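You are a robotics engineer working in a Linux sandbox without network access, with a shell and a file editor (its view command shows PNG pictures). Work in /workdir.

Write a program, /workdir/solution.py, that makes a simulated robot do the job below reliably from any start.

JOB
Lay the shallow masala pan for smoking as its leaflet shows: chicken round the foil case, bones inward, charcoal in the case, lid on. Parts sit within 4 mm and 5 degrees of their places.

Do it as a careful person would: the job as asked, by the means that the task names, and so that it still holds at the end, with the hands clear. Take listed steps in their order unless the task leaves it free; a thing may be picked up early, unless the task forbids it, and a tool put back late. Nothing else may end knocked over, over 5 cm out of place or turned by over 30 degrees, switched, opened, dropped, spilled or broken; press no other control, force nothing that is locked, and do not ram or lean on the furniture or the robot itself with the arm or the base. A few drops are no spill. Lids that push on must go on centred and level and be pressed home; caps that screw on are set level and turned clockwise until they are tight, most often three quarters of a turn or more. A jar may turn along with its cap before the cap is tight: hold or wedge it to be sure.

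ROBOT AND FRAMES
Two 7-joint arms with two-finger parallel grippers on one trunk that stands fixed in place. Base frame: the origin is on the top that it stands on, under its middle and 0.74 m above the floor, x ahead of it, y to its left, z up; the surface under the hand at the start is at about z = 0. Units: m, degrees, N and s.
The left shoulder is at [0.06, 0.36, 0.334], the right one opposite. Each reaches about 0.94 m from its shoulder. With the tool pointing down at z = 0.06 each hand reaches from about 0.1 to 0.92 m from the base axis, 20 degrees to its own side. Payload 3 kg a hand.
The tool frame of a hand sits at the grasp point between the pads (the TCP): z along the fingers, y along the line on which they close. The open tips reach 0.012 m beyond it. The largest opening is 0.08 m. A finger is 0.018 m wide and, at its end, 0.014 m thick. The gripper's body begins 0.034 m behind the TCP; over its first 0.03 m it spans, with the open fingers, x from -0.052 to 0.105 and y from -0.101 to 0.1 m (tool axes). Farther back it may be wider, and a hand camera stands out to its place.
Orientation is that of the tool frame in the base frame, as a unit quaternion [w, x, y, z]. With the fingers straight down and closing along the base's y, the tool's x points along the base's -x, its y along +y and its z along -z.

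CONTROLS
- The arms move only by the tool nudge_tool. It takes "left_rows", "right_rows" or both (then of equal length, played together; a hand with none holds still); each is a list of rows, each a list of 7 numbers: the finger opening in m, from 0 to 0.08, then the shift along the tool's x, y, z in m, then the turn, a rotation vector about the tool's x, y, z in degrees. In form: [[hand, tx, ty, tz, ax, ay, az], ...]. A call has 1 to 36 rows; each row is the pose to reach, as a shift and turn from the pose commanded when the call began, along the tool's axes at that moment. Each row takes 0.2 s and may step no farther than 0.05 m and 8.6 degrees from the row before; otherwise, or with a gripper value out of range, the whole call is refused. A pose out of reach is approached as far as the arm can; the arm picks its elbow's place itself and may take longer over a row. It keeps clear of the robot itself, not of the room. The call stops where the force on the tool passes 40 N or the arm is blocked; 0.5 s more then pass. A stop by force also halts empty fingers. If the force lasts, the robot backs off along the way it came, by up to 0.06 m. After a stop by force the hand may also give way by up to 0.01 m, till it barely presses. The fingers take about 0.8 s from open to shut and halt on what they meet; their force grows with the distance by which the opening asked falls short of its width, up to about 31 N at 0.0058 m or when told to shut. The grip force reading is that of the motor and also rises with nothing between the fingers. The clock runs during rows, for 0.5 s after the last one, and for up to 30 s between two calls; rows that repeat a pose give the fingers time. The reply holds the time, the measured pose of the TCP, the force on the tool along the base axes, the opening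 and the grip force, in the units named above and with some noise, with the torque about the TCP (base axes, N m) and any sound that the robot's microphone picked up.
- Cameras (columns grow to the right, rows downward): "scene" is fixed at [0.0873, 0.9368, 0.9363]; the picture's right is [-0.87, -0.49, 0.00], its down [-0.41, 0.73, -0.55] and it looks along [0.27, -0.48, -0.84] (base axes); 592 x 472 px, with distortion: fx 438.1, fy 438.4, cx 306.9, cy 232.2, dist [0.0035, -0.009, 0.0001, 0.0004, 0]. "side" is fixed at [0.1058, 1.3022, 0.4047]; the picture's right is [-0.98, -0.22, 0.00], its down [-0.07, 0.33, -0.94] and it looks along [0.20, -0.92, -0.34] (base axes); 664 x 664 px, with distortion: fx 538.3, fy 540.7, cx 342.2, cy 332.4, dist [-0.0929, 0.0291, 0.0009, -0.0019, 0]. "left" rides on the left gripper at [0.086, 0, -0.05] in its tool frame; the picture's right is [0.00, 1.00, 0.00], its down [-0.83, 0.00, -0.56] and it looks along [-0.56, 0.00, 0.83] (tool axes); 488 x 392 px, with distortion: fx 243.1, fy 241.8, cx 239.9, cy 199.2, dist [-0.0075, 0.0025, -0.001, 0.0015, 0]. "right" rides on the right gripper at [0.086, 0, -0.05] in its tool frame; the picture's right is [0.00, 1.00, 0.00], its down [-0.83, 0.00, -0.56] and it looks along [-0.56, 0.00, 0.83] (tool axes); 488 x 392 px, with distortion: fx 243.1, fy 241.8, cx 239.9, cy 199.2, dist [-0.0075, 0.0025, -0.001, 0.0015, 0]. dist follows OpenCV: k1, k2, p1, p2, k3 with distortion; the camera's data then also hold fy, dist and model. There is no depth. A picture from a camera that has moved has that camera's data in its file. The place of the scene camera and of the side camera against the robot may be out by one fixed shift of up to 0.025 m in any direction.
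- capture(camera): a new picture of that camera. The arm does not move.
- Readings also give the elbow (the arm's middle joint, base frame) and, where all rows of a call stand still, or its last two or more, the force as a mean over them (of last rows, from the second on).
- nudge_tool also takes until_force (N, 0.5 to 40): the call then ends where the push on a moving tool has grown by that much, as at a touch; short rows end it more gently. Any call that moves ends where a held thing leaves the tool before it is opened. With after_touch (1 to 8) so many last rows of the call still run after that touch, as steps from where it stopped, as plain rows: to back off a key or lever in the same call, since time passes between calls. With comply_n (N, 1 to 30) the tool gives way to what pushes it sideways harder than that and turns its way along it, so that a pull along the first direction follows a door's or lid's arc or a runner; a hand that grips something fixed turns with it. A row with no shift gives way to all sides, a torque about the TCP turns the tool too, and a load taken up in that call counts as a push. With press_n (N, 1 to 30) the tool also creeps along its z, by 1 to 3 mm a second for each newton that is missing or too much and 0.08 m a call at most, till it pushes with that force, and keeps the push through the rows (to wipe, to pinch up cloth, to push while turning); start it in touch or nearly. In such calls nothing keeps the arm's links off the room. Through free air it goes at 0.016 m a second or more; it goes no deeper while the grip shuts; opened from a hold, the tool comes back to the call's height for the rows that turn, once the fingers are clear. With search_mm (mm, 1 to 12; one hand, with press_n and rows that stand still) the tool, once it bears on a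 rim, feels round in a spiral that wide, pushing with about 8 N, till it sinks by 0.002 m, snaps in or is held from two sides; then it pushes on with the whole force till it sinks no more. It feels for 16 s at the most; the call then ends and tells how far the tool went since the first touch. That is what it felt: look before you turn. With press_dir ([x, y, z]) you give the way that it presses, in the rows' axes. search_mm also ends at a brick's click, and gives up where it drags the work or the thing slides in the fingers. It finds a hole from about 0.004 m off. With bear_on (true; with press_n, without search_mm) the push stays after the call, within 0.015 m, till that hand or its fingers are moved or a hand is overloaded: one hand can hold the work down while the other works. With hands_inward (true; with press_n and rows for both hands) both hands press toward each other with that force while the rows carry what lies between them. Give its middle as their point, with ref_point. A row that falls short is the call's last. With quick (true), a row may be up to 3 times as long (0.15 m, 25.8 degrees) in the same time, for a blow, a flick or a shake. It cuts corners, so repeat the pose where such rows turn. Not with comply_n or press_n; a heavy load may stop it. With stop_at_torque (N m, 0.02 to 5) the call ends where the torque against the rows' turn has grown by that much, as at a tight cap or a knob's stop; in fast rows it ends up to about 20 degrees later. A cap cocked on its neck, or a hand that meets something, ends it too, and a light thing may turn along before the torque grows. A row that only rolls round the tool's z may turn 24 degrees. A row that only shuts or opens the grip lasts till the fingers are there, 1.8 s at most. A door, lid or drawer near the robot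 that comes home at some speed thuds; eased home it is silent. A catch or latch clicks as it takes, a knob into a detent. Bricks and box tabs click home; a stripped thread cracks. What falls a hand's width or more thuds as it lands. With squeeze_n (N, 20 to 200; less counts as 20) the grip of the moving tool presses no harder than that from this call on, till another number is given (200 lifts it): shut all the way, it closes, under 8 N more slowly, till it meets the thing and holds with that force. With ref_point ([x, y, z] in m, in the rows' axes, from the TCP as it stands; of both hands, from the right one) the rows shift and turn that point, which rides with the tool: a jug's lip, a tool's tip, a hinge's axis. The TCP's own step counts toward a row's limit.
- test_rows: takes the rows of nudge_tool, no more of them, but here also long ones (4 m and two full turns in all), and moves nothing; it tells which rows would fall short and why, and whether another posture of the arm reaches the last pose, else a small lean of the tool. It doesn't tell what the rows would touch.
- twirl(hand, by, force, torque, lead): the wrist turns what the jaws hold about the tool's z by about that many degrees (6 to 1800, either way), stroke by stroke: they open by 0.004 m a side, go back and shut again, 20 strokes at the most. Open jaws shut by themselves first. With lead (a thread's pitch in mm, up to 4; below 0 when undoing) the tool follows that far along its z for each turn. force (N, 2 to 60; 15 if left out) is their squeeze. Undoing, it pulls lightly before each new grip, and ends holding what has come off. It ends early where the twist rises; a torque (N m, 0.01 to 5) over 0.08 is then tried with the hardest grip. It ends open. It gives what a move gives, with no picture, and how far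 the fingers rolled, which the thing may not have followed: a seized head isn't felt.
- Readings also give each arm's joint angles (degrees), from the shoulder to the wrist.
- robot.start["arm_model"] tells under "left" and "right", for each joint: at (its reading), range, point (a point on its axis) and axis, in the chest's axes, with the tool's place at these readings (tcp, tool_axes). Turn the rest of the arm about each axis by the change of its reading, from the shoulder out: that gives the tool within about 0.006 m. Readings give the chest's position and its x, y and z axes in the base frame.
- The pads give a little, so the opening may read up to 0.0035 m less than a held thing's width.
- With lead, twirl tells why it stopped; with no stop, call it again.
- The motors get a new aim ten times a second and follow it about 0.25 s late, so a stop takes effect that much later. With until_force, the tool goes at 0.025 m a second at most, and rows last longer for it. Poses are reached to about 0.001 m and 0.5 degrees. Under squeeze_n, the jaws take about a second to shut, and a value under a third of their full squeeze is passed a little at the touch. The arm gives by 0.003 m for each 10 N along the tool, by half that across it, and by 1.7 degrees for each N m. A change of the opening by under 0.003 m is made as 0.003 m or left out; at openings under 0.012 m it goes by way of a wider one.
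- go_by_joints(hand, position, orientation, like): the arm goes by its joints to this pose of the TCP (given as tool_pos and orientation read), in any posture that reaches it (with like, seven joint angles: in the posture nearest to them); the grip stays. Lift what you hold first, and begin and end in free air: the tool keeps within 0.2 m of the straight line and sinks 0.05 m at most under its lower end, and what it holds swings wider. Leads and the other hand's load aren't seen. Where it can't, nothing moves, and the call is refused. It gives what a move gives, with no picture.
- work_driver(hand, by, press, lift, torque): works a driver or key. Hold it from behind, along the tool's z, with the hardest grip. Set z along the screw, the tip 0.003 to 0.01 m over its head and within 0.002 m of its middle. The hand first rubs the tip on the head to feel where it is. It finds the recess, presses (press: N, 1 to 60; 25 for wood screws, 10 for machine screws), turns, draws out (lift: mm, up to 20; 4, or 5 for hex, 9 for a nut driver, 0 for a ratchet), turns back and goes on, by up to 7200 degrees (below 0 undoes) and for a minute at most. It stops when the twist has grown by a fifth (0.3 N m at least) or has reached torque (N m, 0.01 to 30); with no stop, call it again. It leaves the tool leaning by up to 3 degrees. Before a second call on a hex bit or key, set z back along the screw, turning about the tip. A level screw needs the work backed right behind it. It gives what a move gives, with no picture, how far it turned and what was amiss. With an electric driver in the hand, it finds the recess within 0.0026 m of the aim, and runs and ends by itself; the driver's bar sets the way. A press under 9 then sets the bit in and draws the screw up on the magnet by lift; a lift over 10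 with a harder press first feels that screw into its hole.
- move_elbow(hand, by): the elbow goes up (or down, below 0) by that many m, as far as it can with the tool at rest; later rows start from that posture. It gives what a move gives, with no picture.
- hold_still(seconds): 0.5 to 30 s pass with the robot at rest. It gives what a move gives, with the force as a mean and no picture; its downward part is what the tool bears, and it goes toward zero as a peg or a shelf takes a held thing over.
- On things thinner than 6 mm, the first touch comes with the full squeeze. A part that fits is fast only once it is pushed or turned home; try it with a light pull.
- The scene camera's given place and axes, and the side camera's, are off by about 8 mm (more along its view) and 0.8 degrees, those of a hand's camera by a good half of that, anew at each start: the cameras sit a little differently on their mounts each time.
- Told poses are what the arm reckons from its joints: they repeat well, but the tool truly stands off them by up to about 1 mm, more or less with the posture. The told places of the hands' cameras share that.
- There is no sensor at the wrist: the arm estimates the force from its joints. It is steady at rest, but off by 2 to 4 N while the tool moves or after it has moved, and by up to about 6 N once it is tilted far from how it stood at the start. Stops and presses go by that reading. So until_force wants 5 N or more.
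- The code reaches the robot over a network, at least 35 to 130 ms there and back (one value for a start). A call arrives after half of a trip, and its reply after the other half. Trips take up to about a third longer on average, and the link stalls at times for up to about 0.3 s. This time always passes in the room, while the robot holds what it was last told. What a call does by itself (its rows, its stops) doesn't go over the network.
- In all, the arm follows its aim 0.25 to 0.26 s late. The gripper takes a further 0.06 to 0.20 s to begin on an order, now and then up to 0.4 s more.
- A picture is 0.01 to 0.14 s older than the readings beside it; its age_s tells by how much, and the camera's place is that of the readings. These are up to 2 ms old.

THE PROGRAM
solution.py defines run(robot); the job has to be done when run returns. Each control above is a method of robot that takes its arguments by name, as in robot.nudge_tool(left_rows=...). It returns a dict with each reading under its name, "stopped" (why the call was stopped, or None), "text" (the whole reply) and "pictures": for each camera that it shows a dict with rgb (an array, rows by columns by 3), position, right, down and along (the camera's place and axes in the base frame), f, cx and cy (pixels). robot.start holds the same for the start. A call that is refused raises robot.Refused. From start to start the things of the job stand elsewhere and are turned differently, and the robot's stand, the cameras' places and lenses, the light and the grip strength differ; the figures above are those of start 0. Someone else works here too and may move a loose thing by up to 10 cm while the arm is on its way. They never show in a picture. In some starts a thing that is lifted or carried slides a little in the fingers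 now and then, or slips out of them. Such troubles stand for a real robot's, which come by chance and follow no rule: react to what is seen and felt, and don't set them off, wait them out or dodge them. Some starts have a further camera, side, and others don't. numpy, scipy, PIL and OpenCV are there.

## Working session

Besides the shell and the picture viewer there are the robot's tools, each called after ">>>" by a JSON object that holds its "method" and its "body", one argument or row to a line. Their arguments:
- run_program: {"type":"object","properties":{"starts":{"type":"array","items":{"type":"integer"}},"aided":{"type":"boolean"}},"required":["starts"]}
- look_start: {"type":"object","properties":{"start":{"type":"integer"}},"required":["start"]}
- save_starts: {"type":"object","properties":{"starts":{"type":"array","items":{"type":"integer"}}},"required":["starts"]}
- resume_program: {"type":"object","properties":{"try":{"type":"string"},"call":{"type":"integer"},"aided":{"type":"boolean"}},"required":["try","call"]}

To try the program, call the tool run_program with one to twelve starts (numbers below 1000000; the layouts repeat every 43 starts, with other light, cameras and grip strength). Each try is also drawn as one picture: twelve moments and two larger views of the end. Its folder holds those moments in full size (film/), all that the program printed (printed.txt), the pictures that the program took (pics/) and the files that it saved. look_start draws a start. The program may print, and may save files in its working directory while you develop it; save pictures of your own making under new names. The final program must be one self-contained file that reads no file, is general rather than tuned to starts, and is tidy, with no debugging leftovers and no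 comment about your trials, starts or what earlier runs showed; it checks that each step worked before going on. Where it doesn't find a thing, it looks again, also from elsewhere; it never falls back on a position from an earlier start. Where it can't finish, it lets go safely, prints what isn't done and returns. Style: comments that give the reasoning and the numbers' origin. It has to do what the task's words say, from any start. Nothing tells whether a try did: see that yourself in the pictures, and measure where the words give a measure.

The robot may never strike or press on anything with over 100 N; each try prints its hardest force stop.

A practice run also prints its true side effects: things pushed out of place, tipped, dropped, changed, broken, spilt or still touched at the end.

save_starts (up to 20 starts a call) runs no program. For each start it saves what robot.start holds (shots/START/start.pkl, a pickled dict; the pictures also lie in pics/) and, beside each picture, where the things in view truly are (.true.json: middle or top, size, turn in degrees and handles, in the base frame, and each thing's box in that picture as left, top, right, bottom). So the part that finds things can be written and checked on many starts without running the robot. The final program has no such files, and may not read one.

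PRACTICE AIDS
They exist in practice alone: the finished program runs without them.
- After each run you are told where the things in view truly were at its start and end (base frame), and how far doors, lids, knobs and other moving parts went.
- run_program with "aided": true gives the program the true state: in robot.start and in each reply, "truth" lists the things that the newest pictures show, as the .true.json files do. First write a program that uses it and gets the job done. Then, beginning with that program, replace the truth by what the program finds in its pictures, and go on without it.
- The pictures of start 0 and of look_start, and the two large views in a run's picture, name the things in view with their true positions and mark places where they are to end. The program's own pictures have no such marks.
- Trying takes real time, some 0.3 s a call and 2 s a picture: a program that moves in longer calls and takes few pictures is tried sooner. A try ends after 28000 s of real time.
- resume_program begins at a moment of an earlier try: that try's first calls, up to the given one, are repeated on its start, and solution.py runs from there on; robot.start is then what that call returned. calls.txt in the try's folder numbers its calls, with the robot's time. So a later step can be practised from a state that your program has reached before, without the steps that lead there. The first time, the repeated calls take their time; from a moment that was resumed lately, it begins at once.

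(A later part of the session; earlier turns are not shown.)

```bash
cd /workdir && cat src/10_base.py src/20_motion.py
```

```text
"""Lay the masala pan for smoking: foil case, drumsticks, chunks, charcoal, lid.

The left hand does all of it, by its own camera. That camera is first calibrated on the pan's rim,
and each thing is found by matching the outline of its shape to the edges in the pictures. A thing
is looked at on the way down to it and again after it has been set down, and is moved anew till it
is seen in its place. The whole pan is checked before the charcoal goes in, before the lid goes on,
and through the glass afterward.

Lengths are in m and angles in degrees. Poses are in the base frame, places in the pan's.
"""

from collections import namedtuple
from contextlib import suppress
from copy import copy
from functools import cached_property

import cv2
import numpy as np
from scipy import ndimage
from scipy.optimize import least_squares
from scipy.spatial.distance import cdist
from scipy.spatial.transform import Rotation


class Failed(Exception):
    """A step that could not be done."""


class Setback(Failed):
    """A step that went amiss, and that a new look and a new try may mend."""


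class Misjudged(Setback):
    """A closer look has shown that a thing lies otherwise than the move was planned for."""


# ---------------------------------------------------------------- geometry

def rot_z(degrees):
    """Turn(s) about z; an array of angles gives an array of matrices."""
    a = np.radians(degrees)
    c, s, o = np.cos(a), np.sin(a), np.zeros_like(a)
    return np.moveaxis(np.array([[c, -s, o], [s, c, o], [o, o, o + 1]]), (0, 1), (-2, -1))


def rot_y(degrees):
    a = np.radians(degrees)
    c, s, o = np.cos(a), np.sin(a), np.zeros_like(a)
    return np.moveaxis(np.array([[c, o, s], [o, o + 1, o], [-s, o, c]]), (0, 1), (-2, -1))


def rot_x(degrees):
    return rot_z(-90) @ rot_y(degrees) @ rot_z(90)


def rot_vec(radians):
    return cv2.Rodrigues(np.asarray(radians, float))[0]


class Pose:
    """A place p and a turn R. a @ b chains poses; pose(points) carries points."""

    def __init__(self, p=(0, 0, 0), R=np.eye(3)):
        self.p, self.R = np.array(p, float), np.array(R, float)

    def __matmul__(self, other):
        return Pose(self(other.p), self.R @ other.R)

    def __call__(self, points):
        return np.asarray(points) @ self.R.T + self.p

    def inv(self):
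        return Pose(-self.R.T @ self.p, self.R.T)

    def shifted(self, by):
        return Pose(self.p + by, self.R)

    def at_height(self, z):
        return Pose([self.p[0], self.p[1], z], self.R)

    def nudged(self, step):
        """Shifted by step[:3] and turned about its own origin by step[3:] (outer axes)."""
        return Pose(self.p + step[:3], rot_vec(step[3:]) @ self.R)

    def toward(self, other, count):
        """So many even steps along the straight way to another pose."""
        change = np.r_[other.p - self.p, Rotation.from_matrix(other.R @ self.R.T).as_rotvec()]
        return [self.nudged(change * (i + 1) / count) for i in range(count)]

    def gap(self, other):
        """Distance in m and angle in degrees to another pose."""
        angle = Rotation.from_matrix(self.R.T @ other.R).magnitude()
        return float(np.linalg.norm(self.p - other.p)), float(np.degrees(angle))

    @property
    def yaw(self):
        return heading(self.R[:, 0])


def heading(vector):
    return float(np.degrees(np.arctan2(vector[1], vector[0])))


def apart(a, b):
    """The level distance between two points."""
    return float(np.hypot(a[0] - b[0], a[1] - b[1]))


def flat(x, y, z, yaw=0.0):
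    return Pose([x, y, z], rot_z(yaw))


def pointing_down(yaw, lean=0.0):
    """Tool axes with the fingers down and the hand's camera out toward the heading yaw.

    A positive lean tips the hand away from that heading, which lifts the camera.
    """
    return rot_z(yaw) @ rot_y(-lean) @ np.diag([1.0, -1.0, -1.0])


def circle(radius, z, count):
    a = np.linspace(0, 2 * np.pi, count, endpoint=False)
    return np.c_[radius * np.cos(a), radius * np.sin(a), np.full(count, z)]


def segment_distance(points, a, b):
    """Distance of points (..., n, 3) from the segment(s) a-b (..., 3)."""
    a, b = np.asarray(a, float)[..., None, :], np.asarray(b, float)[..., None, :]
    t = ((points - a) * (b - a)).sum(-1) / ((b - a) ** 2).sum(-1)
    return np.linalg.norm(points - a - np.clip(t, 0, 1)[..., None] * (b - a), axis=-1)


def thinned(points, spacing):
    """One of the points for each cube of that size."""
    return points[np.unique(np.round(points / spacing), axis=0, return_index=True)[1]]


# ---------------------------------------------------------------- the arms

# The chain of start["arm_model"] with all joints at zero: axes alternate between z and y.
UPPER_ARM = np.array([0.0825, 0.0, 0.316])
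FOREARM = np.array([-0.0825, 0.0, 0.384])
WRIST_TO_TCP = np.array([-0.088, 0.0, 0.207])
CAMERA_AT = np.array([0.086, 0.0, -0.05])
TIP_REACH, FINGER_HALF_WIDTH, FINGER_THICKNESS = 0.012, 0.009, 0.014
TRAVEL_GAP = 0.012      # kept from everything on a way by joints
MOST_ROWS = 36
NO_LOAD = np.zeros((0, 4))
WALL_X = 0.735          # where the top meets the wall behind it


def hand_balls(opening):
    """The hand as balls (x, y, z, radius) in the tool frame, from its given spans and from feeling its edges."""
    balls = []
    for side in (-1, 1):
        y = side * (opening / 2 + FINGER_THICKNESS / 2)
        balls += [(x, y, 0.005, 0.007) for x in (-0.003, 0.003)]
        balls += [(0, y + side * 0.001, -0.008, 0.009), (0, y + side * 0.005, -0.024, 0.011)]
    balls += [(x, y, -0.042, 0.0075) for x in (-0.0124, 0.0124) for y in np.linspace(-0.0905, 0.0905, 13)]
    balls += [(0, y, -0.072, 0.029) for y in np.linspace(-0.074, 0.074, 7)]
    balls += [(-0.036, 0, -0.066, 0.017), (-0.036, 0, -0.09, 0.017),      # cable plug
              (-0.047, 0, -0.051, 0.007),
              (0.086, 0, -0.054, 0.022), (0.055, 0, -0.075, 0.012),       # camera and its stalk
              (0, 0, -0.13, 0.046), (0, 0.065, -0.128, 0.032), (0, -0.03, -0.128, 0.03),
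              (0, 0, -0.18, 0.05), (0, 0, -0.225, 0.052)]                 # flange and last joint
    return np.array(balls)


class Arm:
    """One arm: its kinematics, its ways through the room and the calls that move it."""

    def __init__(self, robot, side, room):
        self.robot, self.side, self.room = robot, side, room
        model = robot.start["arm_model"][side]
        self.limits = np.array(model["range"], float)
        self.shoulder = np.array(robot.start["chest position"]) + model["point"][0]
        self.sense = np.sign(model["axis"][0][2])    # the left arm's z joints count backward
        self.load = NO_LOAD                          # balls round what the hand holds
        self.held_width = 0.0                        # how wide that was between the pads
        self.random = np.random.default_rng(0)
        self.reply = robot.start
        self.opening = min(self.width, 0.08)         # the commanded opening

    # -- readings

    @property
    def pose(self):
        w, x, y, z = self.reply[self.side + "_orientation"]
        return Pose(self.reply[self.side + "_tool_pos"], Rotation.from_quat([x, y, z, w]).as_matrix())

    @property
    def joints(self):
        return np.array(self.reply[self.side + "_joint angles"], float)

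    @property
    def width(self):
        return float(self.reply[self.side + "_grip_width"])

    def note(self, reply):
        """Take in a reply. The fingers keep squeezing, so they close up if the load is gone."""
        self.reply = reply
        if len(self.load) and self.width < self.held_width - 0.012:
            self.load = NO_LOAD
            raise Setback("it has slipped out of the fingers")

    # -- kinematics

    def frames(self, q):
        """TCP, tool axes, elbow and wrist for joint angles (n, 7)."""
        upper = rot_z(self.sense * q[:, 0]) @ rot_y(q[:, 1]) @ rot_z(self.sense * q[:, 2])
        fore = upper @ rot_y(q[:, 3])
        hand = fore @ rot_z(self.sense * q[:, 4]) @ rot_y(q[:, 5])
        elbow = self.shoulder + upper @ UPPER_ARM
        wrist = elbow + fore @ FOREARM
        return wrist + hand @ WRIST_TO_TCP, hand @ rot_z(self.sense * q[:, 6]), elbow, wrist

    def postures(self, pose):
        """All postures for a pose: four for each angle of the last joint, NaN where there is none."""
        q7 = np.arange(self.limits[6, 0] + 2, self.limits[6, 1], 3.0)
        hand = pose.R @ rot_z(-self.sense * q7)
        span = pose.p - hand @ WRIST_TO_TCP - self.shoulder
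        a, b = np.linalg.norm(UPPER_ARM), np.linalg.norm(FOREARM)
        found = []
        with np.errstate(invalid="ignore"):
            # The distance from shoulder to wrist fixes the elbow's bend; the same vector,
            # seen from the forearm and from the hand, then fixes the two wrist joints.
            q4 = np.degrees(np.arccos(((span ** 2).sum(1) - a * a - b * b) / (2 * a * b))
                            + np.arctan2(UPPER_ARM[0], UPPER_ARM[2]) - np.arctan2(FOREARM[0], FOREARM[2]))
            in_fore = rot_y(-q4) @ UPPER_ARM + FOREARM
            in_hand = np.einsum("nij,ni->nj", hand, span)
            for wrist_way in (1, -1):
                q6 = np.degrees(wrist_way * np.arccos(in_fore[:, 2] / np.hypot(in_hand[:, 0], in_hand[:, 2]))
                                - np.arctan2(in_hand[:, 0], in_hand[:, 2]))
                bent = np.einsum("nij,nj->ni", rot_y(q6), in_hand)
                q5 = np.degrees(np.arctan2(0, in_fore[:, 0]) - np.arctan2(bent[:, 1], bent[:, 0]))
                upper = hand @ rot_y(-q6) @ rot_z(-q5) @ rot_y(-q4)
                for way in (1, -1):
                    q1 = np.degrees(np.arctan2(way * upper[:, 1, 2], way * upper[:, 0, 2]))
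                    q2 = way * np.degrees(np.arccos(upper[:, 2, 2]))
                    q3 = np.degrees(np.arctan2(way * upper[:, 2, 1], -way * upper[:, 2, 0]))
                    found.append(np.c_[self.sense * q1, q2, self.sense * q3, q4, self.sense * q5, q6, q7])
        middle = self.limits.mean(1)
        return (np.vstack(found) - middle + 180) % 360 - 180 + middle

    def slack(self, q):
        """Degrees to the nearest joint limit."""
        return np.nan_to_num(np.minimum(q - self.limits[:, 0], self.limits[:, 1] - q).min(-1), nan=-1.0)

    # -- clearance

    def balls(self, q, hand):
        """Centres (n, m, 3) and radii of the hand's balls and of those round forearm and upper arm."""
        tcp, axes, elbow, wrist = self.frames(q)
        joint7 = tcp - axes[:, :, 2] * WRIST_TO_TCP[2]
        links = [(wrist + joint7) / 2] + [wrist + (elbow - wrist) * t for t in (0, 0.15, 0.3, 0.5, 0.75, 1)]
        links.append((elbow + self.shoulder) / 2)
        centres = np.concatenate([tcp[:, None] + np.einsum("nij,mj->nmi", axes, hand[:, :3]),
                                  np.stack(links, 1)], 1)
        # The wrist and the forearm's lower part bulge to one side, hence their larger balls.
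        return centres, np.r_[hand[:, 3], 0.06, 0.085, 0.09, 0.075, 0.075, 0.08, 0.11, 0.08]

    def clearance(self, q, load=None, reaching=False):
        """The least gap of each posture to the room, the other arm and this arm itself.

        The links are to stay above the loose things, and so is the hand unless it is reaching for one.
        """
        hand = np.vstack([self.load if load is None else load, hand_balls(0.08)])
        centres, radii = self.balls(q, hand)
        floors = np.where((np.arange(len(radii)) < len(hand)) & reaching, -1.0, self.room.floor(centres))
        gaps = np.minimum(self.room.distance(centres), centres[..., 2] - floors) - radii
        other = self.room.arms["right" if self.side == "left" else "left"]
        theirs, their_radii = other.balls(other.joints[None], hand_balls(0.08))
        big = their_radii > 0.019
        between = cdist(centres.reshape(-1, 3), theirs[0, big]) - their_radii[big]
        gaps = np.minimum(gaps, between.min(1).reshape(gaps.shape) - radii - 0.02)
        gaps = np.minimum(gaps, segment_distance(centres, other.shoulder * [1, 1, 0], other.shoulder) - 0.13 - radii)

        # Against itself only the hand and the wrist count: the joint limits part the rest.
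        outer, outer_radii = centres[:, :-6], radii[:-6]
        cross = rot_z(self.sense * q[:, 0]) @ np.array([0, 0.065, 0])
        foot = self.shoulder * [1, 1, 0.1]
        _, _, elbow, wrist = self.frames(q)
        own = np.minimum.reduce([
            segment_distance(outer, self.shoulder * [1, 1, 0], self.shoulder) - 0.075,
            segment_distance(outer, foot - [0.01, 0, 0], foot - [0.08, 0, 0]) - 0.10,
            segment_distance(outer, self.shoulder - cross, self.shoulder + cross) - 0.07,
            segment_distance(outer, np.broadcast_to(self.shoulder, elbow.shape), elbow) - 0.07]) - outer_radii
        palm = len(hand) - 2
        folded = segment_distance(centres[:, :palm], elbow, wrist + (elbow - wrist) * 0.2) - 0.07 - radii[:palm]
        return np.minimum.reduce([gaps.min(1), own.min(1), folded.min(1)])

    # -- planning

    def options(self, stroke, load=None):
        """Postures at stroke[0] from which the arm can follow the stroke's poses, with their costs.

        Near its own column the arm has little slack, and no one posture reaches all of
        the pan; so each stroke gets the posture that keeps farthest from the limits.
        """
        poses = [stroke[0]]
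        for a, b in zip(stroke, stroke[1:]):
            poses += a.toward(b, int(np.ceil(a.gap(b)[0] / 0.03 + 1e-6)))
        after = None
        for i, pose in reversed(list(enumerate(poses))):
            q = self.postures(pose)
            q = q[self.slack(q) > 1.5]
            if len(q) and i == 0:
                q = q[self.clearance(q, load) > TRAVEL_GAP]
            gaps = self.clearance(q, NO_LOAD, reaching=True) if len(q) else np.zeros(0)
            # Slack beyond 15 degrees gains nothing; an elbow swung far to the side is awkward;
            # and the robot may refuse to come within 0.03 of itself.
            cost = (12 * np.maximum(0, 15 - self.slack(q)) + 2 * np.maximum(0, np.abs(q[:, 1]) - 55)
                    + np.where(gaps > 0.002, 4000 * np.maximum(0, 0.03 - gaps), np.inf))
            if after is not None:
                swing = np.abs(q[:, None] - after[0]).max(-1)
                onward = np.maximum(after[1], cost[:, None]) + np.where(swing < 22, swing ** 2 / 10, np.inf)
                cost = onward.min(1, initial=np.inf)
            after = q[np.isfinite(cost)], cost[np.isfinite(cost)]
        return after

    def effort(self, stroke, load=None):
        """How awkward a stroke is at best; infinite if the arm can't do it."""
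        return self.options(stroke, load)[1].min(initial=np.inf)

    def way_is_free(self, a, b, gap):
        q = np.linspace(a, b, int(np.abs(b - a).max() / 2.5) + 2)
        if self.clearance(q[::4]).min() < gap or self.clearance(q).min() < gap:
            return False
        # What is carried stays within 60 degrees of hanging straight down.
        return not len(self.load) or self.frames(q)[1][:, 2, 2].max() < -np.cos(np.radians(60))

    def plan(self, goal):
        """A free way in joint space: two random trees grown toward each other, then shortened."""
        start = self.joints
        gap = min(TRAVEL_GAP, self.clearance(np.array([start, goal])).min() - 0.002)
        way = [start, goal] if self.way_is_free(start, goal, gap) else None
        trees = [[[start]], [[goal]]]
        for turn in range(0 if way else 600):
            sample = start + (goal - start) * self.random.random() + self.random.normal(0, 12 + turn / 8, 7)
            sample = np.clip(sample, self.limits[:, 0] + 10, self.limits[:, 1] - 10)
            if self.clearance(sample[None])[0] < TRAVEL_GAP:
                continue
            joined = []
            for tree in trees:
                branch = min(tree, key=lambda b: np.abs(b[-1] - sample).sum())
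                if self.way_is_free(branch[-1], sample, gap):
                    tree.append(branch + [sample])
                    joined.append(branch)
            if len(joined) == 2:
                way = joined[0] + [sample] + joined[1][::-1]
                break
        i = 0
        while way and i + 2 < len(way):
            if self.way_is_free(way[i], way[i + 2], gap):
                del way[i + 1]
            else:
                i += 1
        return way

    # -- moving

    def travel(self, stroke):
        """Go by joints to stroke[0], in a posture from which the arm can follow the whole stroke."""
        distance, angle = self.pose.gap(stroke[0])
        if distance < 0.02 and angle < 15 and self.can_follow(stroke) and self.move(stroke[0]):
            return
        postures, cost = self.options(stroke)
        for _ in range(8):
            if not np.isfinite(cost).any():
                break
            goal = postures[np.argmin(cost + 0.35 * np.abs(postures - self.joints).sum(1))]
            alike = np.abs(postures - goal).max(1) < 30
            way = self.plan(goal)
            if way and not self.follow(way):
                cost[alike] += 40
                continue
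            if way and self.move(stroke[0]) and (len(stroke) == 1 or self.can_follow(stroke[1:])):
                return
            cost[alike] = np.inf
        raise Setback("the %s arm finds no way to %s" % (self.side, stroke[-1].p.round(3)))

    def revisit(self, pose, joints):
        """Go back to a pose in the same posture, where the arm errs as it did; another may differ by 3 mm."""
        way = self.plan(joints)
        if not (way and self.follow(way) and self.move(pose)):
            self.travel([pose])

    def follow(self, way):
        """Follow a way in joint space; False if the arm has left it.

        go_by_joints picks its own way on a long move, so it is led in short legs. Where it
        refuses a leg, rows take the hand along the same line and the arm places the elbow.
        """
        legs = [way[0]]
        for a, b in zip(way, way[1:]):
            legs += list(np.linspace(a, b, int(np.ceil(np.abs(b - a).max() / 35 + 1e-6)) + 1)[1:])
        for a, b in zip(legs, legs[1:]):
            if np.abs(self.joints - a).max() > 25:
                return False
            poses = [Pose(p, R) for p, R in zip(*self.frames(np.linspace(a, b, 4)[1:])[:2])]
            x, y, z, w = Rotation.from_matrix(poses[-1].R).as_quat().tolist()
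            try:
                self.note(self.robot.go_by_joints(hand=self.side, position=poses[-1].p.tolist(),
                                                  orientation=[w, x, y, z], like=b.tolist()))
            except self.robot.Refused:
                if not self.move(*poses):
                    return False
            if self.reply["stopped"]:
                return False
        return True

    def steps(self, poses, step):
        """Even steps along straight lines from the tool's pose through the given ones."""
        steps = []
        for a, b in zip([self.pose, *poses], poses):
            distance, angle = a.gap(b)
            steps += a.toward(b, int(max(1, np.ceil(distance / step), np.ceil(angle / 7))))
        return steps

    def rows(self, steps):
        """Counted from the measured pose, rows also make up for what the arm lags behind its aim."""
        rows = [self.pose.inv() @ step for step in steps]
        return {self.side + "_rows": [[self.opening, *row.p.tolist(),
                                       *Rotation.from_matrix(row.R).as_rotvec(degrees=True).tolist()] for row in rows]}

    def can_follow(self, poses):
        reply = self.robot.test_rows(**self.rows(self.steps(poses, 0.03)[:MOST_ROWS]))
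        return "every row is in reach" in reply["text"]

    def move(self, *poses, step=0.03, **limits):
        """Move in straight lines; False if the tool was stopped or fell short."""
        steps = self.steps(poses, step)
        for first in range(0, len(steps), MOST_ROWS):
            part = steps[first:first + MOST_ROWS]
            self.note(self.robot.nudge_tool(**self.rows(part), **limits))
            distance, angle = self.pose.gap(part[-1])
            if self.reply["stopped"] or distance > 0.006 or angle > 3:
                return False
        return True

    def rise(self, *poses, step=0.03):
        """Move up. Folded tightly, the arm may halt short of its own shoulder; 0.05 farther out it gets past."""
        farther = poses[-1].shifted(rot_z(heading(poses[-1].p - self.shoulder)) @ [0.05, 0, 0])
        if not (self.move(*poses, step=step) or (self.joints[3] > 160 and self.move(farther, step=step))):
            raise Setback("the hand was held up as it rose")

    def set_grip(self, opening, **limits):
        self.opening = float(np.clip(opening, 0.0, 0.08))
        self.reply = self.robot.nudge_tool(**{self.side + "_rows": [[self.opening] + [0.0] * 6] * 2}, **limits)


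def leaflet_distance(points):
    """A leaflet is a wedge behind its lower edge: 0.42 wide, 0.265 high, leaning back by 30 degrees."""
    x, y, z = np.moveaxis(points, -1, 0)
    outside = np.stack([0.5 * z - 0.866 * x, np.abs(y) - 0.21, z - 0.265])
    return np.linalg.norm(np.maximum(outside, 0), axis=0) + np.minimum(outside.max(0), 0)


class Room:
    """What the arms must keep clear of, beyond the top and the loose things on it."""

    def __init__(self, robot):
        self.arms = {side: Arm(robot, side, self) for side in ("left", "right")}
        self.leaflets = []
        self.covered = None     # the pan, while the lid may be on it

    def floor(self, points):
        """The height that no loose thing passes: the pan's rim is 0.075 high, the lid's knob on it 0.125."""
        off = np.linalg.norm((points - self.covered.pose.p)[..., :2], axis=-1) if self.covered else 1.0
        return np.maximum(0.08, 0.14 - 0.45 * off)

    def distance(self, points):
        x, z = points[..., 0], points[..., 2]
        # The switch stands 0.015 out of the wall, from 0.38 up.
        gaps = WALL_X - x - 0.015 * (z > 0.33)
        # The mast rises from a clamp between the arms and leans back.
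        gaps = np.minimum(gaps, segment_distance(points, [0, 0, 0], [-0.15, 0, 1.0]) - 0.09)
        # Until the leaflets have been seen, one may stand anywhere along the wall.
        seen = [leaflet.inv()(points) for leaflet in self.leaflets]
        return np.minimum.reduce([gaps, *map(leaflet_distance, seen or [points * [1, 0, 1] - [0.51, 0, 0]])])

    def hides(self, point, camera):
        """Whether a leaflet stands between the two."""
        sight = np.linspace(camera, point, 100)
        return any(leaflet_distance(leaflet.inv()(sight)).min() < 0 for leaflet in self.leaflets)
```

```bash
cd /workdir && cat src/30_picture.py src/31_shapes.py src/32_spotting.py
```

```text
# ---------------------------------------------------------------- pictures

def sample(image, pixels):
    """The image at pixels (n, m, 2), interpolated; zero outside."""
    return cv2.remap(image, pixels.astype(np.float32), None, cv2.INTER_LINEAR)


def hand_in_view(tool, width):
    """Corners of the gripper's body and of its fingers' tips and roots, with a millimetre to spare."""
    body = [(x, y, z) for x in (0, 0.033) for y in (-0.06, 0.06) for z in (-0.034, -0.05)]
    fingers = [[(x, side * (width / 2 + y), z) for x in (-0.0095, 0.0095) for y, z in profile]
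               for side in (-1, 1)
               for profile in ([(0.0, 0.0105), (0.0135, 0.0105), (0.018, -0.01), (0.0, -0.01)],
                               [(0.007, -0.008), (0.018, -0.008), (0.032, -0.05), (0.015, -0.05)])]
    return [tool(corners) for corners in [body, *fingers]]


class Picture:
    """A picture with its camera. mount is the camera's true pose in its told one."""

    def __init__(self, data, mount, hand, stance=None):
        self.rgb = np.asarray(data["rgb"], np.float32)
        self.stance = stance        # the tool's pose and the joint angles
        self.told = Pose(data["position"], np.array([data["right"], data["down"], data["along"]]).T)
        self.pose = self.told @ mount
        self.K = np.array([[data["f"], 0, data["cx"]], [0, data.get("fy", data["f"]), data["cy"]], [0, 0, 1]])
        self.dist = np.array(data.get("dist", [0.0] * 5), float)
        self.hand = self.mask(hand)
        self.clear = np.pad(1 - self.hand[3:-3, 3:-3], 3)

    def mask(self, parts):
        """1 where any of these convex parts shows."""
        mask = np.zeros(self.rgb.shape[:2], np.float32)
        for part in parts:
            corners = cv2.convexHull(np.clip(self.project(part), -5000, 5000).astype(np.float32))
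            cv2.fillConvexPoly(mask, np.round(corners * 16).astype(np.int32), 1, shift=4)
        return mask

    def project(self, points):
        """Pixels (..., 2) of points in the base frame; far outside for those behind or beside it."""
        local = self.pose.inv()(points)
        x, y = np.moveaxis(local[..., :2] / np.maximum(local[..., 2:], 1e-4), -1, 0)
        k1, k2, p1, p2, k3 = self.dist
        r2 = np.minimum(x * x + y * y, 2.0)
        gain = 1 + r2 * (k1 + r2 * (k2 + r2 * k3))
        x, y = (x * gain + 2 * p1 * x * y + p2 * (r2 + 2 * x * x),
                y * gain + 2 * p2 * x * y + p1 * (r2 + 2 * y * y))
        return np.stack([x * self.K[0, 0] + self.K[0, 2], y * self.K[1, 1] + self.K[1, 2]], -1)

    def rays(self, pixels):
        """Unit directions (n, 3) of pixels, in the camera's own axes."""
        plane = cv2.undistortPoints(np.asarray(pixels, float).reshape(-1, 1, 2), self.K, self.dist)[:, 0]
        rays = np.c_[plane, np.ones(len(plane))]
        return rays / np.linalg.norm(rays, axis=1, keepdims=True)

    def at(self, image, points):
        """An image of this picture's size at points (n, 3) of the base frame."""
        return sample(image, self.project(points)[:, None])[:, 0]

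    def sees(self, points):
        """Which points lie in the picture and not behind the hand."""
        return self.at(self.clear, points) > 0.99

    @cached_property
    def edges(self):
        """Each edge's direction as (cos 2a, sin 2a), scaled by how it stands out nearby.

        So a faint edge in the hand's shadow counts about as much as a bright one. Red against
        blue is a fourth channel: it marks the marinade's border, and no shadow changes it.
        """
        logs = np.log(cv2.GaussianBlur(self.rgb, (0, 0), 0.8) + 12)
        gy, gx = np.gradient(np.dstack([logs, 1.5 * (logs[..., 0] - logs[..., 2])]), axis=(0, 1))
        strength = np.sqrt((gx * gx + gy * gy).sum(2))
        scale = strength * (cv2.GaussianBlur(strength, (0, 0), 3) + np.median(strength)) + 1e-9
        return np.dstack([(gx * gx - gy * gy).sum(2), 2 * (gx * gy).sum(2)]) * (self.clear / scale)[..., None]


def on_level(camera, rays, z):
    rays = rays @ camera.R.T
    return camera.p + rays * (z - camera.p[2]) / np.minimum(rays[:, 2:], -1e-3)


class Shape:
    """A thing's looks in its own frame: convex parts, and closed lines that show as edges."""

    def __init__(self, parts=(), lines=()):
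        self.parts, self.lines = list(parts), list(lines)
        self.size = np.abs(np.vstack(self.parts + self.lines)[:, :2]).max()

    @cached_property
    def points(self):
        """Points all over it, some 4 mm apart."""
        cloud = [(part[:, None] + part) / 2 for part in self.parts]
        cloud += [np.linspace(line, np.roll(line, -1, 0), 60) for line in self.lines]
        return thinned(np.vstack([points.reshape(-1, 3) for points in cloud]), 0.004)

    def outline(self, picture, pose):
        """Points on the outline in this picture, and the edge's direction at each as in Picture.edges."""
        hulls = [part[cv2.convexHull(picture.project(pose(part)).astype(np.float32), returnPoints=False)[:, 0]]
                 for part in self.parts]
        points, angles = [], []
        for loop in hulls + self.lines:
            sides = np.diff(picture.project(pose(np.vstack([loop, loop[:1]]))), axis=0)
            run = np.r_[0, np.cumsum(np.minimum(np.hypot(*sides.T), 300))]
            at = np.interp(np.linspace(0, run[-1], int(min(run[-1] / 1.5, 150)), endpoint=False), run, range(len(run)))
            i = at.astype(int)
            points.append(loop[i] + (np.roll(loop, -1, 0) - loop)[i] * (at - i)[:, None])
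            angles.append(2 * np.arctan2(sides[i, 0], -sides[i, 1]))
        points, angles = np.vstack(points), np.concatenate(angles)
        shown = picture.sees(pose(points))
        if len(self.parts) > 1:
            inner = cv2.erode(picture.mask([pose(part) for part in self.parts]), np.ones((3, 3)))
            shown &= picture.at(inner, pose(points)) < 0.5
        return points[shown], np.c_[np.cos(angles), np.sin(angles)][shown]

    def match(self, pictures, pose, steps=np.zeros((1, 6)), blur=0.0):
        """How well the outline lies on edges, for the pose nudged by each step.

        About 1 where the thing is, about 0 elsewhere. blur (m) widens the edges.
        """
        turns = (Rotation.from_rotvec(steps[:, 3:]).as_matrix() @ pose.R).transpose(0, 2, 1)
        total, count = np.zeros(len(steps)), 0
        for picture in pictures:
            points, directions = self.outline(picture, pose)
            sigma = blur * picture.K[0, 0] / np.linalg.norm(pose.p - picture.pose.p)
            edges = cv2.GaussianBlur(picture.edges, (0, 0), sigma) if sigma > 0.7 else picture.edges
            for some in np.array_split(np.arange(len(steps)), len(steps) // 2000 + 1) if len(points) else ():
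                placed = points @ turns[some] + (pose.p + steps[some, :3])[:, None]
                total[some] += (sample(edges, picture.project(placed)) * directions).sum((1, 2))
            count += len(points)
        return total / max(count, 30)

    def fit(self, pictures, pose, ways, rounds=4):
        """The best match, and its pose, within some steps (k, 6) each way of the given pose."""
        travels = np.linalg.norm(ways[:, :3], axis=1) + 0.7 * self.size * np.linalg.norm(ways[:, 3:], axis=1)
        most, least = (8, 3) if len(ways) < 4 else (4, 2)
        counts = np.clip(travels / 0.0015, least, most).astype(int)
        ways, blur = ways / counts[:, None], 0.35 * (travels / counts).max()
        for _ in range(rounds):
            steps = np.stack(np.meshgrid(*[np.arange(-n, n + 1) for n in counts]), -1).reshape(-1, len(ways)) @ ways
            matches = self.match(pictures, pose, steps, blur)
            pose = pose.nudged(steps[np.argmax(matches)])
            ways, blur, counts = ways / 2.5, blur / 2.5, [least] * len(ways)
        return float(matches.max()), pose


def sliding(shift, degrees=0.0, lift=0.0):
    """The ways in which a thing on a level surface may be off."""
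    ways = np.diag([shift, shift, lift, 0, 0, np.radians(degrees)])
    return ways[ways.any(1)]


# ---------------------------------------------------------------- the things' shapes

def lofted(sections):
    """Convex parts between elliptic sections along x: (x, middle y, middle z, half y, half z) in mm."""
    ring = circle(1, 0, 16)[:, [2, 0, 1]]
    rings = [([x, y, z] + ring * [0, ry, rz]) / 1000 for x, y, z, ry, rz in sections]
    return [np.vstack(pair) for pair in zip(rings, rings[1:])]


def tube(radius, path):
    ball = radius * np.vstack([circle(np.cos(a), np.sin(a), 12) for a in np.radians([-70, -35, 0, 35, 70])])
    return [np.vstack([ball + a, ball + b]) for a, b in zip(path, path[1:])]


# Measured from the things' silhouettes, in mm about the middle of each.
# A drumstick lies along x with its bone toward -x.
DRUMSTICK = Shape(lofted([
    (-38.3, 0.6, -7.5, 3.5, 3.4), (-36.5, 0.6, -7.3, 6.6, 6.0), (-32, 0.7, -7, 8.9, 7.4), (-26, 0.6, -7, 6.7, 6.0),
    (-21, -0.2, -6.1, 4.8, 4.6), (-12, -1.2, -4, 9.1, 8.4), (0, 0.2, -3.1, 14.4, 11.6), (10, -0.2, -0.8, 15.2, 16.2),
    (18, 0.1, -0.3, 17.7, 15.4), (26, -0.1, -1.8, 15.3, 13.3), (32, -0.5, -1.3, 11.6, 10.2),
    (36, -0.8, -0.7, 7.1, 5.0), (38.7, -0.5, -1.1, 1.7, 0.8)]))
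CHUNK = Shape([np.array([
    (24.1, -2.5, -10.4), (-22.8, 9.9, 9.5), (-18.3, -18.6, 5.2), (-9.8, 17.1, -13.7), (1.2, 5.8, 16.7),
    (-24, -4.1, -11.8), (11, -17.8, 1.1), (18.4, 15.3, 4.5), (2, -7.9, -15.5), (-20.1, -13.5, 11.8),
    (-12.8, 19.5, 0.9), (-20.9, 16.9, -9.8), (18.8, 16.6, -14), (16.2, -12.5, -16.1), (-23.9, -10.1, 2.5),
    (-15.5, -13.5, -15.6), (-24.6, 11.4, -11), (-17, -10, 13.7), (3.2, -17.7, -12.2), (-5.1, 14.6, 12),
    (18.8, -9.6, 9.5), (20.9, 10.5, 0.8)]) / 1000])
# The charcoal as it is to stand, its long side upright.
CHARCOAL = Shape([np.array([
    (12.8, 11.8, 16.5), (-13.7, 8.8, -16.9), (-14, -7.6, 17), (13.2, -2.1, -15.6), (13.1, -10.4, 16.4),
    (-12.3, -11.1, 0.9), (-3.2, 11.9, 16.1), (13, 10.5, -1.7), (8.1, -8.5, -4), (-13.2, 6.2, 4.8),
    (-0.8, -9.6, -16.2), (12.5, 7.4, -16.9), (-3, 4.4, 17.7), (12.6, -6.7, 0.4), (8.7, 12.4, -0.8),
    (12.9, 11.1, -13.1), (-13.3, 11.7, -7.9), (1.9, -11.5, 16.2)]) / 1000])
# The round things count from the middle of their foot. The case shows by its floor and by the underside of its rim.
CASE = Shape(lines=[circle(0.033, 0.0255, 60), circle(0.021, 0.003, 60)])
KNOB = Shape(lines=[circle(0.0185, 0.056, 30)])
LID = Shape(lines=[circle(0.125, 0.009, 120), circle(0.112, 0.013, 120), *KNOB.lines])
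RIM_RADIUS, RIM_HEIGHT = 0.120, 0.0732      # the inner edge of the pan's bright rim
RIM = Shape(lines=[circle(RIM_RADIUS, RIM_HEIGHT, 150)])
HANDLES = Shape([part * [side, 1, 1] for side in (-1, 1) for part in tube(0.0055, [
    (0.126, 0.0352, 0.057), (0.149, 0.0322, 0.057), (0.158, 0.027, 0.057), (0.1615, 0.016, 0.057),
    (0.1615, -0.016, 0.057), (0.158, -0.027, 0.057), (0.149, -0.0322, 0.057), (0.126, -0.0352, 0.057)])])
TRAY = Shape(lines=[np.vstack([np.roll(circle(radius, 0.004, 24), -6 * i, 0)[:7] + (0.143 * x, 0.1005 * y, 0)
                               for i, (x, y) in enumerate([(1, 1), (-1, 1), (-1, -1), (1, -1)])])
                    for radius in (0.012, 0.0068)])     # outside and inside its low wall
LEAFLET = Shape(lines=[np.array([(0, -0.21, 0.002), (0, 0.21, 0.002), (0.153, 0.21, 0.265), (0.153, -0.21, 0.265)])])


# ---------------------------------------------------------------- the pan's rim as a gauge

def rim_rays(picture, middle, reach):
    """Rays to where the pan's dark inside meets its bright rim, sought so far (m) about a guess."""
    offsets = np.arange(-reach, reach, 0.0002)
    points = np.r_[middle[:2], RIM_HEIGHT] + circle(1, 0, 120)[:, None] * (RIM_RADIUS + offsets)[:, None]
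    pixels = picture.project(points)
    # Masala and marinade have next to no blue; steel has.
    blue = ndimage.gaussian_filter1d(sample(np.ascontiguousarray(picture.rgb[..., 2]), pixels), 2, axis=1)
    rise = np.gradient(blue, axis=1) / (np.minimum.accumulate(blue, axis=1) + 25)
    # The first steep rise outward: the rim's outer edge may rise again to a bright top.
    steep = (rise > 0.5 * rise.max(1, keepdims=True)) & (rise >= np.roll(rise, -1, 1)) & (rise >= np.roll(rise, 1, 1))
    found = pixels[np.arange(len(pixels)), steep.argmax(1)]
    good = sample(picture.clear, pixels).all(1) & (blue.max(1) > 1.8 * blue.min(1) + 8)
    return picture.rays(found[good]) if good.any() else np.zeros((0, 3))


def rim_misfit(camera, rays, middle):
    """How far the rays pass the rim, in pixels or thereabouts."""
    points = on_level(camera, rays, RIM_HEIGHT)
    return (np.hypot(*(points[:, :2] - middle).T) - RIM_RADIUS) * 240 / np.linalg.norm(points - camera.p, axis=1)


def mount_and_middle(pictures, middle):
    """The camera's mount and the pan's middle, from pictures of the rim taken from several sides."""
    unknowns = np.r_[np.zeros(6), middle[:2]]
    for reach in (0.02, 0.006, 0.003):
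        for picture in pictures:
            picture.pose = picture.told @ Pose().nudged(unknowns[:6])
        rays = [rim_rays(picture, unknowns[6:], reach) for picture in pictures]

        def misfit(x):
            mount = Pose().nudged(x[:6])
            # The mount is said to be off by some 4 mm and 0.4 degrees.
            return np.concatenate([rim_misfit(p.told @ mount, r, x[6:]) for p, r in zip(pictures, rays)]
                                  + [x[:6] / [0.003, 0.003, 0.006, 0.005, 0.005, 0.005]])
        result = least_squares(misfit, unknowns, loss="soft_l1", f_scale=0.3, x_scale=0.001)
        unknowns = result.x
    if np.median(np.abs(result.fun)) > 0.5:
        raise Setback("the pictures of the pan don't agree")
    return Pose().nudged(unknowns[:6]), unknowns[6:]


# ---------------------------------------------------------------- spotting things in a picture

def patch(picture, middle, reach, spacing):
    """Points (n, m, 3) round a middle, and which of them show and are within reach on the top."""
    x, y = np.meshgrid(*[np.arange(-reach, reach, spacing)] * 2)
    grid = middle + np.dstack([x, y, 0 * x])
    shown = sample(picture.clear, picture.project(grid)) > 0
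    return grid, shown & (np.hypot(x, y) < reach) & (grid[..., 0] > 0.03) & (grid[..., 0] < WALL_X)


def peaks(values, least, apart):
    """Where a map has its separate maxima above a least value, the highest first."""
    rows, columns = np.nonzero((values == ndimage.maximum_filter(values, 2 * apart + 1)) & (values > least))
    kept = []
    for spot in sorted(zip(rows, columns), key=lambda spot: -values[spot]):
        if all(np.hypot(*np.subtract(spot, other)) > apart for other in kept):
            kept.append(spot)
    return kept


def best_first(fits):
    return sorted(fits, key=lambda fit: -fit[0])


def sweep(shape, picture, middle, reach, rests, turn=0, spacing=0.004):
    """Matches and poses, the best first, of a shape anywhere within reach of a middle.

    rests are the ways in which it may lie there; turn is the step between the headings
    to try, or 0 for a round thing.
    """
    poses = [flat(*middle, yaw) @ rest for rest in rests for yaw in range(0, 360, turn or 360)]
    grid, inside = patch(picture, middle, reach, spacing)
    steps = np.pad(grid[inside] - middle, ((0, 0), (0, 3)))
    matches = np.zeros((*inside.shape, len(poses)), np.float32)
    for i, pose in enumerate(poses):
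        matches[inside, i] = shape.match([picture], pose, steps, 0.35 * spacing)
    # The coarse grid can't tell a thing from its likeness turned about, so several ways are refined.
    matches = ndimage.maximum_filter(matches, (3, 3, 1))
    return best_first(
        best_first(shape.fit([picture], poses[i].shifted(grid[spot] - middle), sliding(2 * spacing, 0.7 * turn), 3)
                   for i in np.argsort(-matches[spot])[:4])[0]
        for spot in peaks(ndimage.gaussian_filter(matches.max(2), 0.7), 0.1, 5)[:20])


def dark_spots(picture, middle, reach):
    """The contrasts and places of black things about 0.03 across."""
    grid, inside = patch(picture, middle, reach, 0.002)
    brightness = ndimage.uniform_filter(sample(picture.rgb.max(2), picture.project(grid)), 5) + 5
    # Two thirds of the surroundings must be brighter: that rules out the corners of larger dark things.
    around = [np.roll(brightness, step[:2].round().astype(int), (0, 1)) for step in circle(15, 0, 12)]
    contrast = np.sort(around, axis=0)[4] / brightness * ndimage.binary_erosion(inside, iterations=5)
    return [(contrast[spot], Pose(grid[spot])) for spot in peaks(contrast, 1.6, 12)]


def leaflets(pictures):
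    """The poses of the leaflets along the wall: the middle of each one's lower edge."""
    ways = np.array([[0.03, 0, 0, 0, 0, 0], [0, 0.03, 0, 0, 0, 0], [0, 0, 0, 0, 0, np.radians(5)]])
    found = []
    for match, pose in best_first(LEAFLET.fit(pictures, flat(0.53, y, 0), ways) for y in np.arange(-0.7, 1.0, 0.05)):
        if match > 1.0 and all(abs(pose.p[1] - other.p[1]) > 0.42 for other in found):
            found.append(pose)
    return found
```

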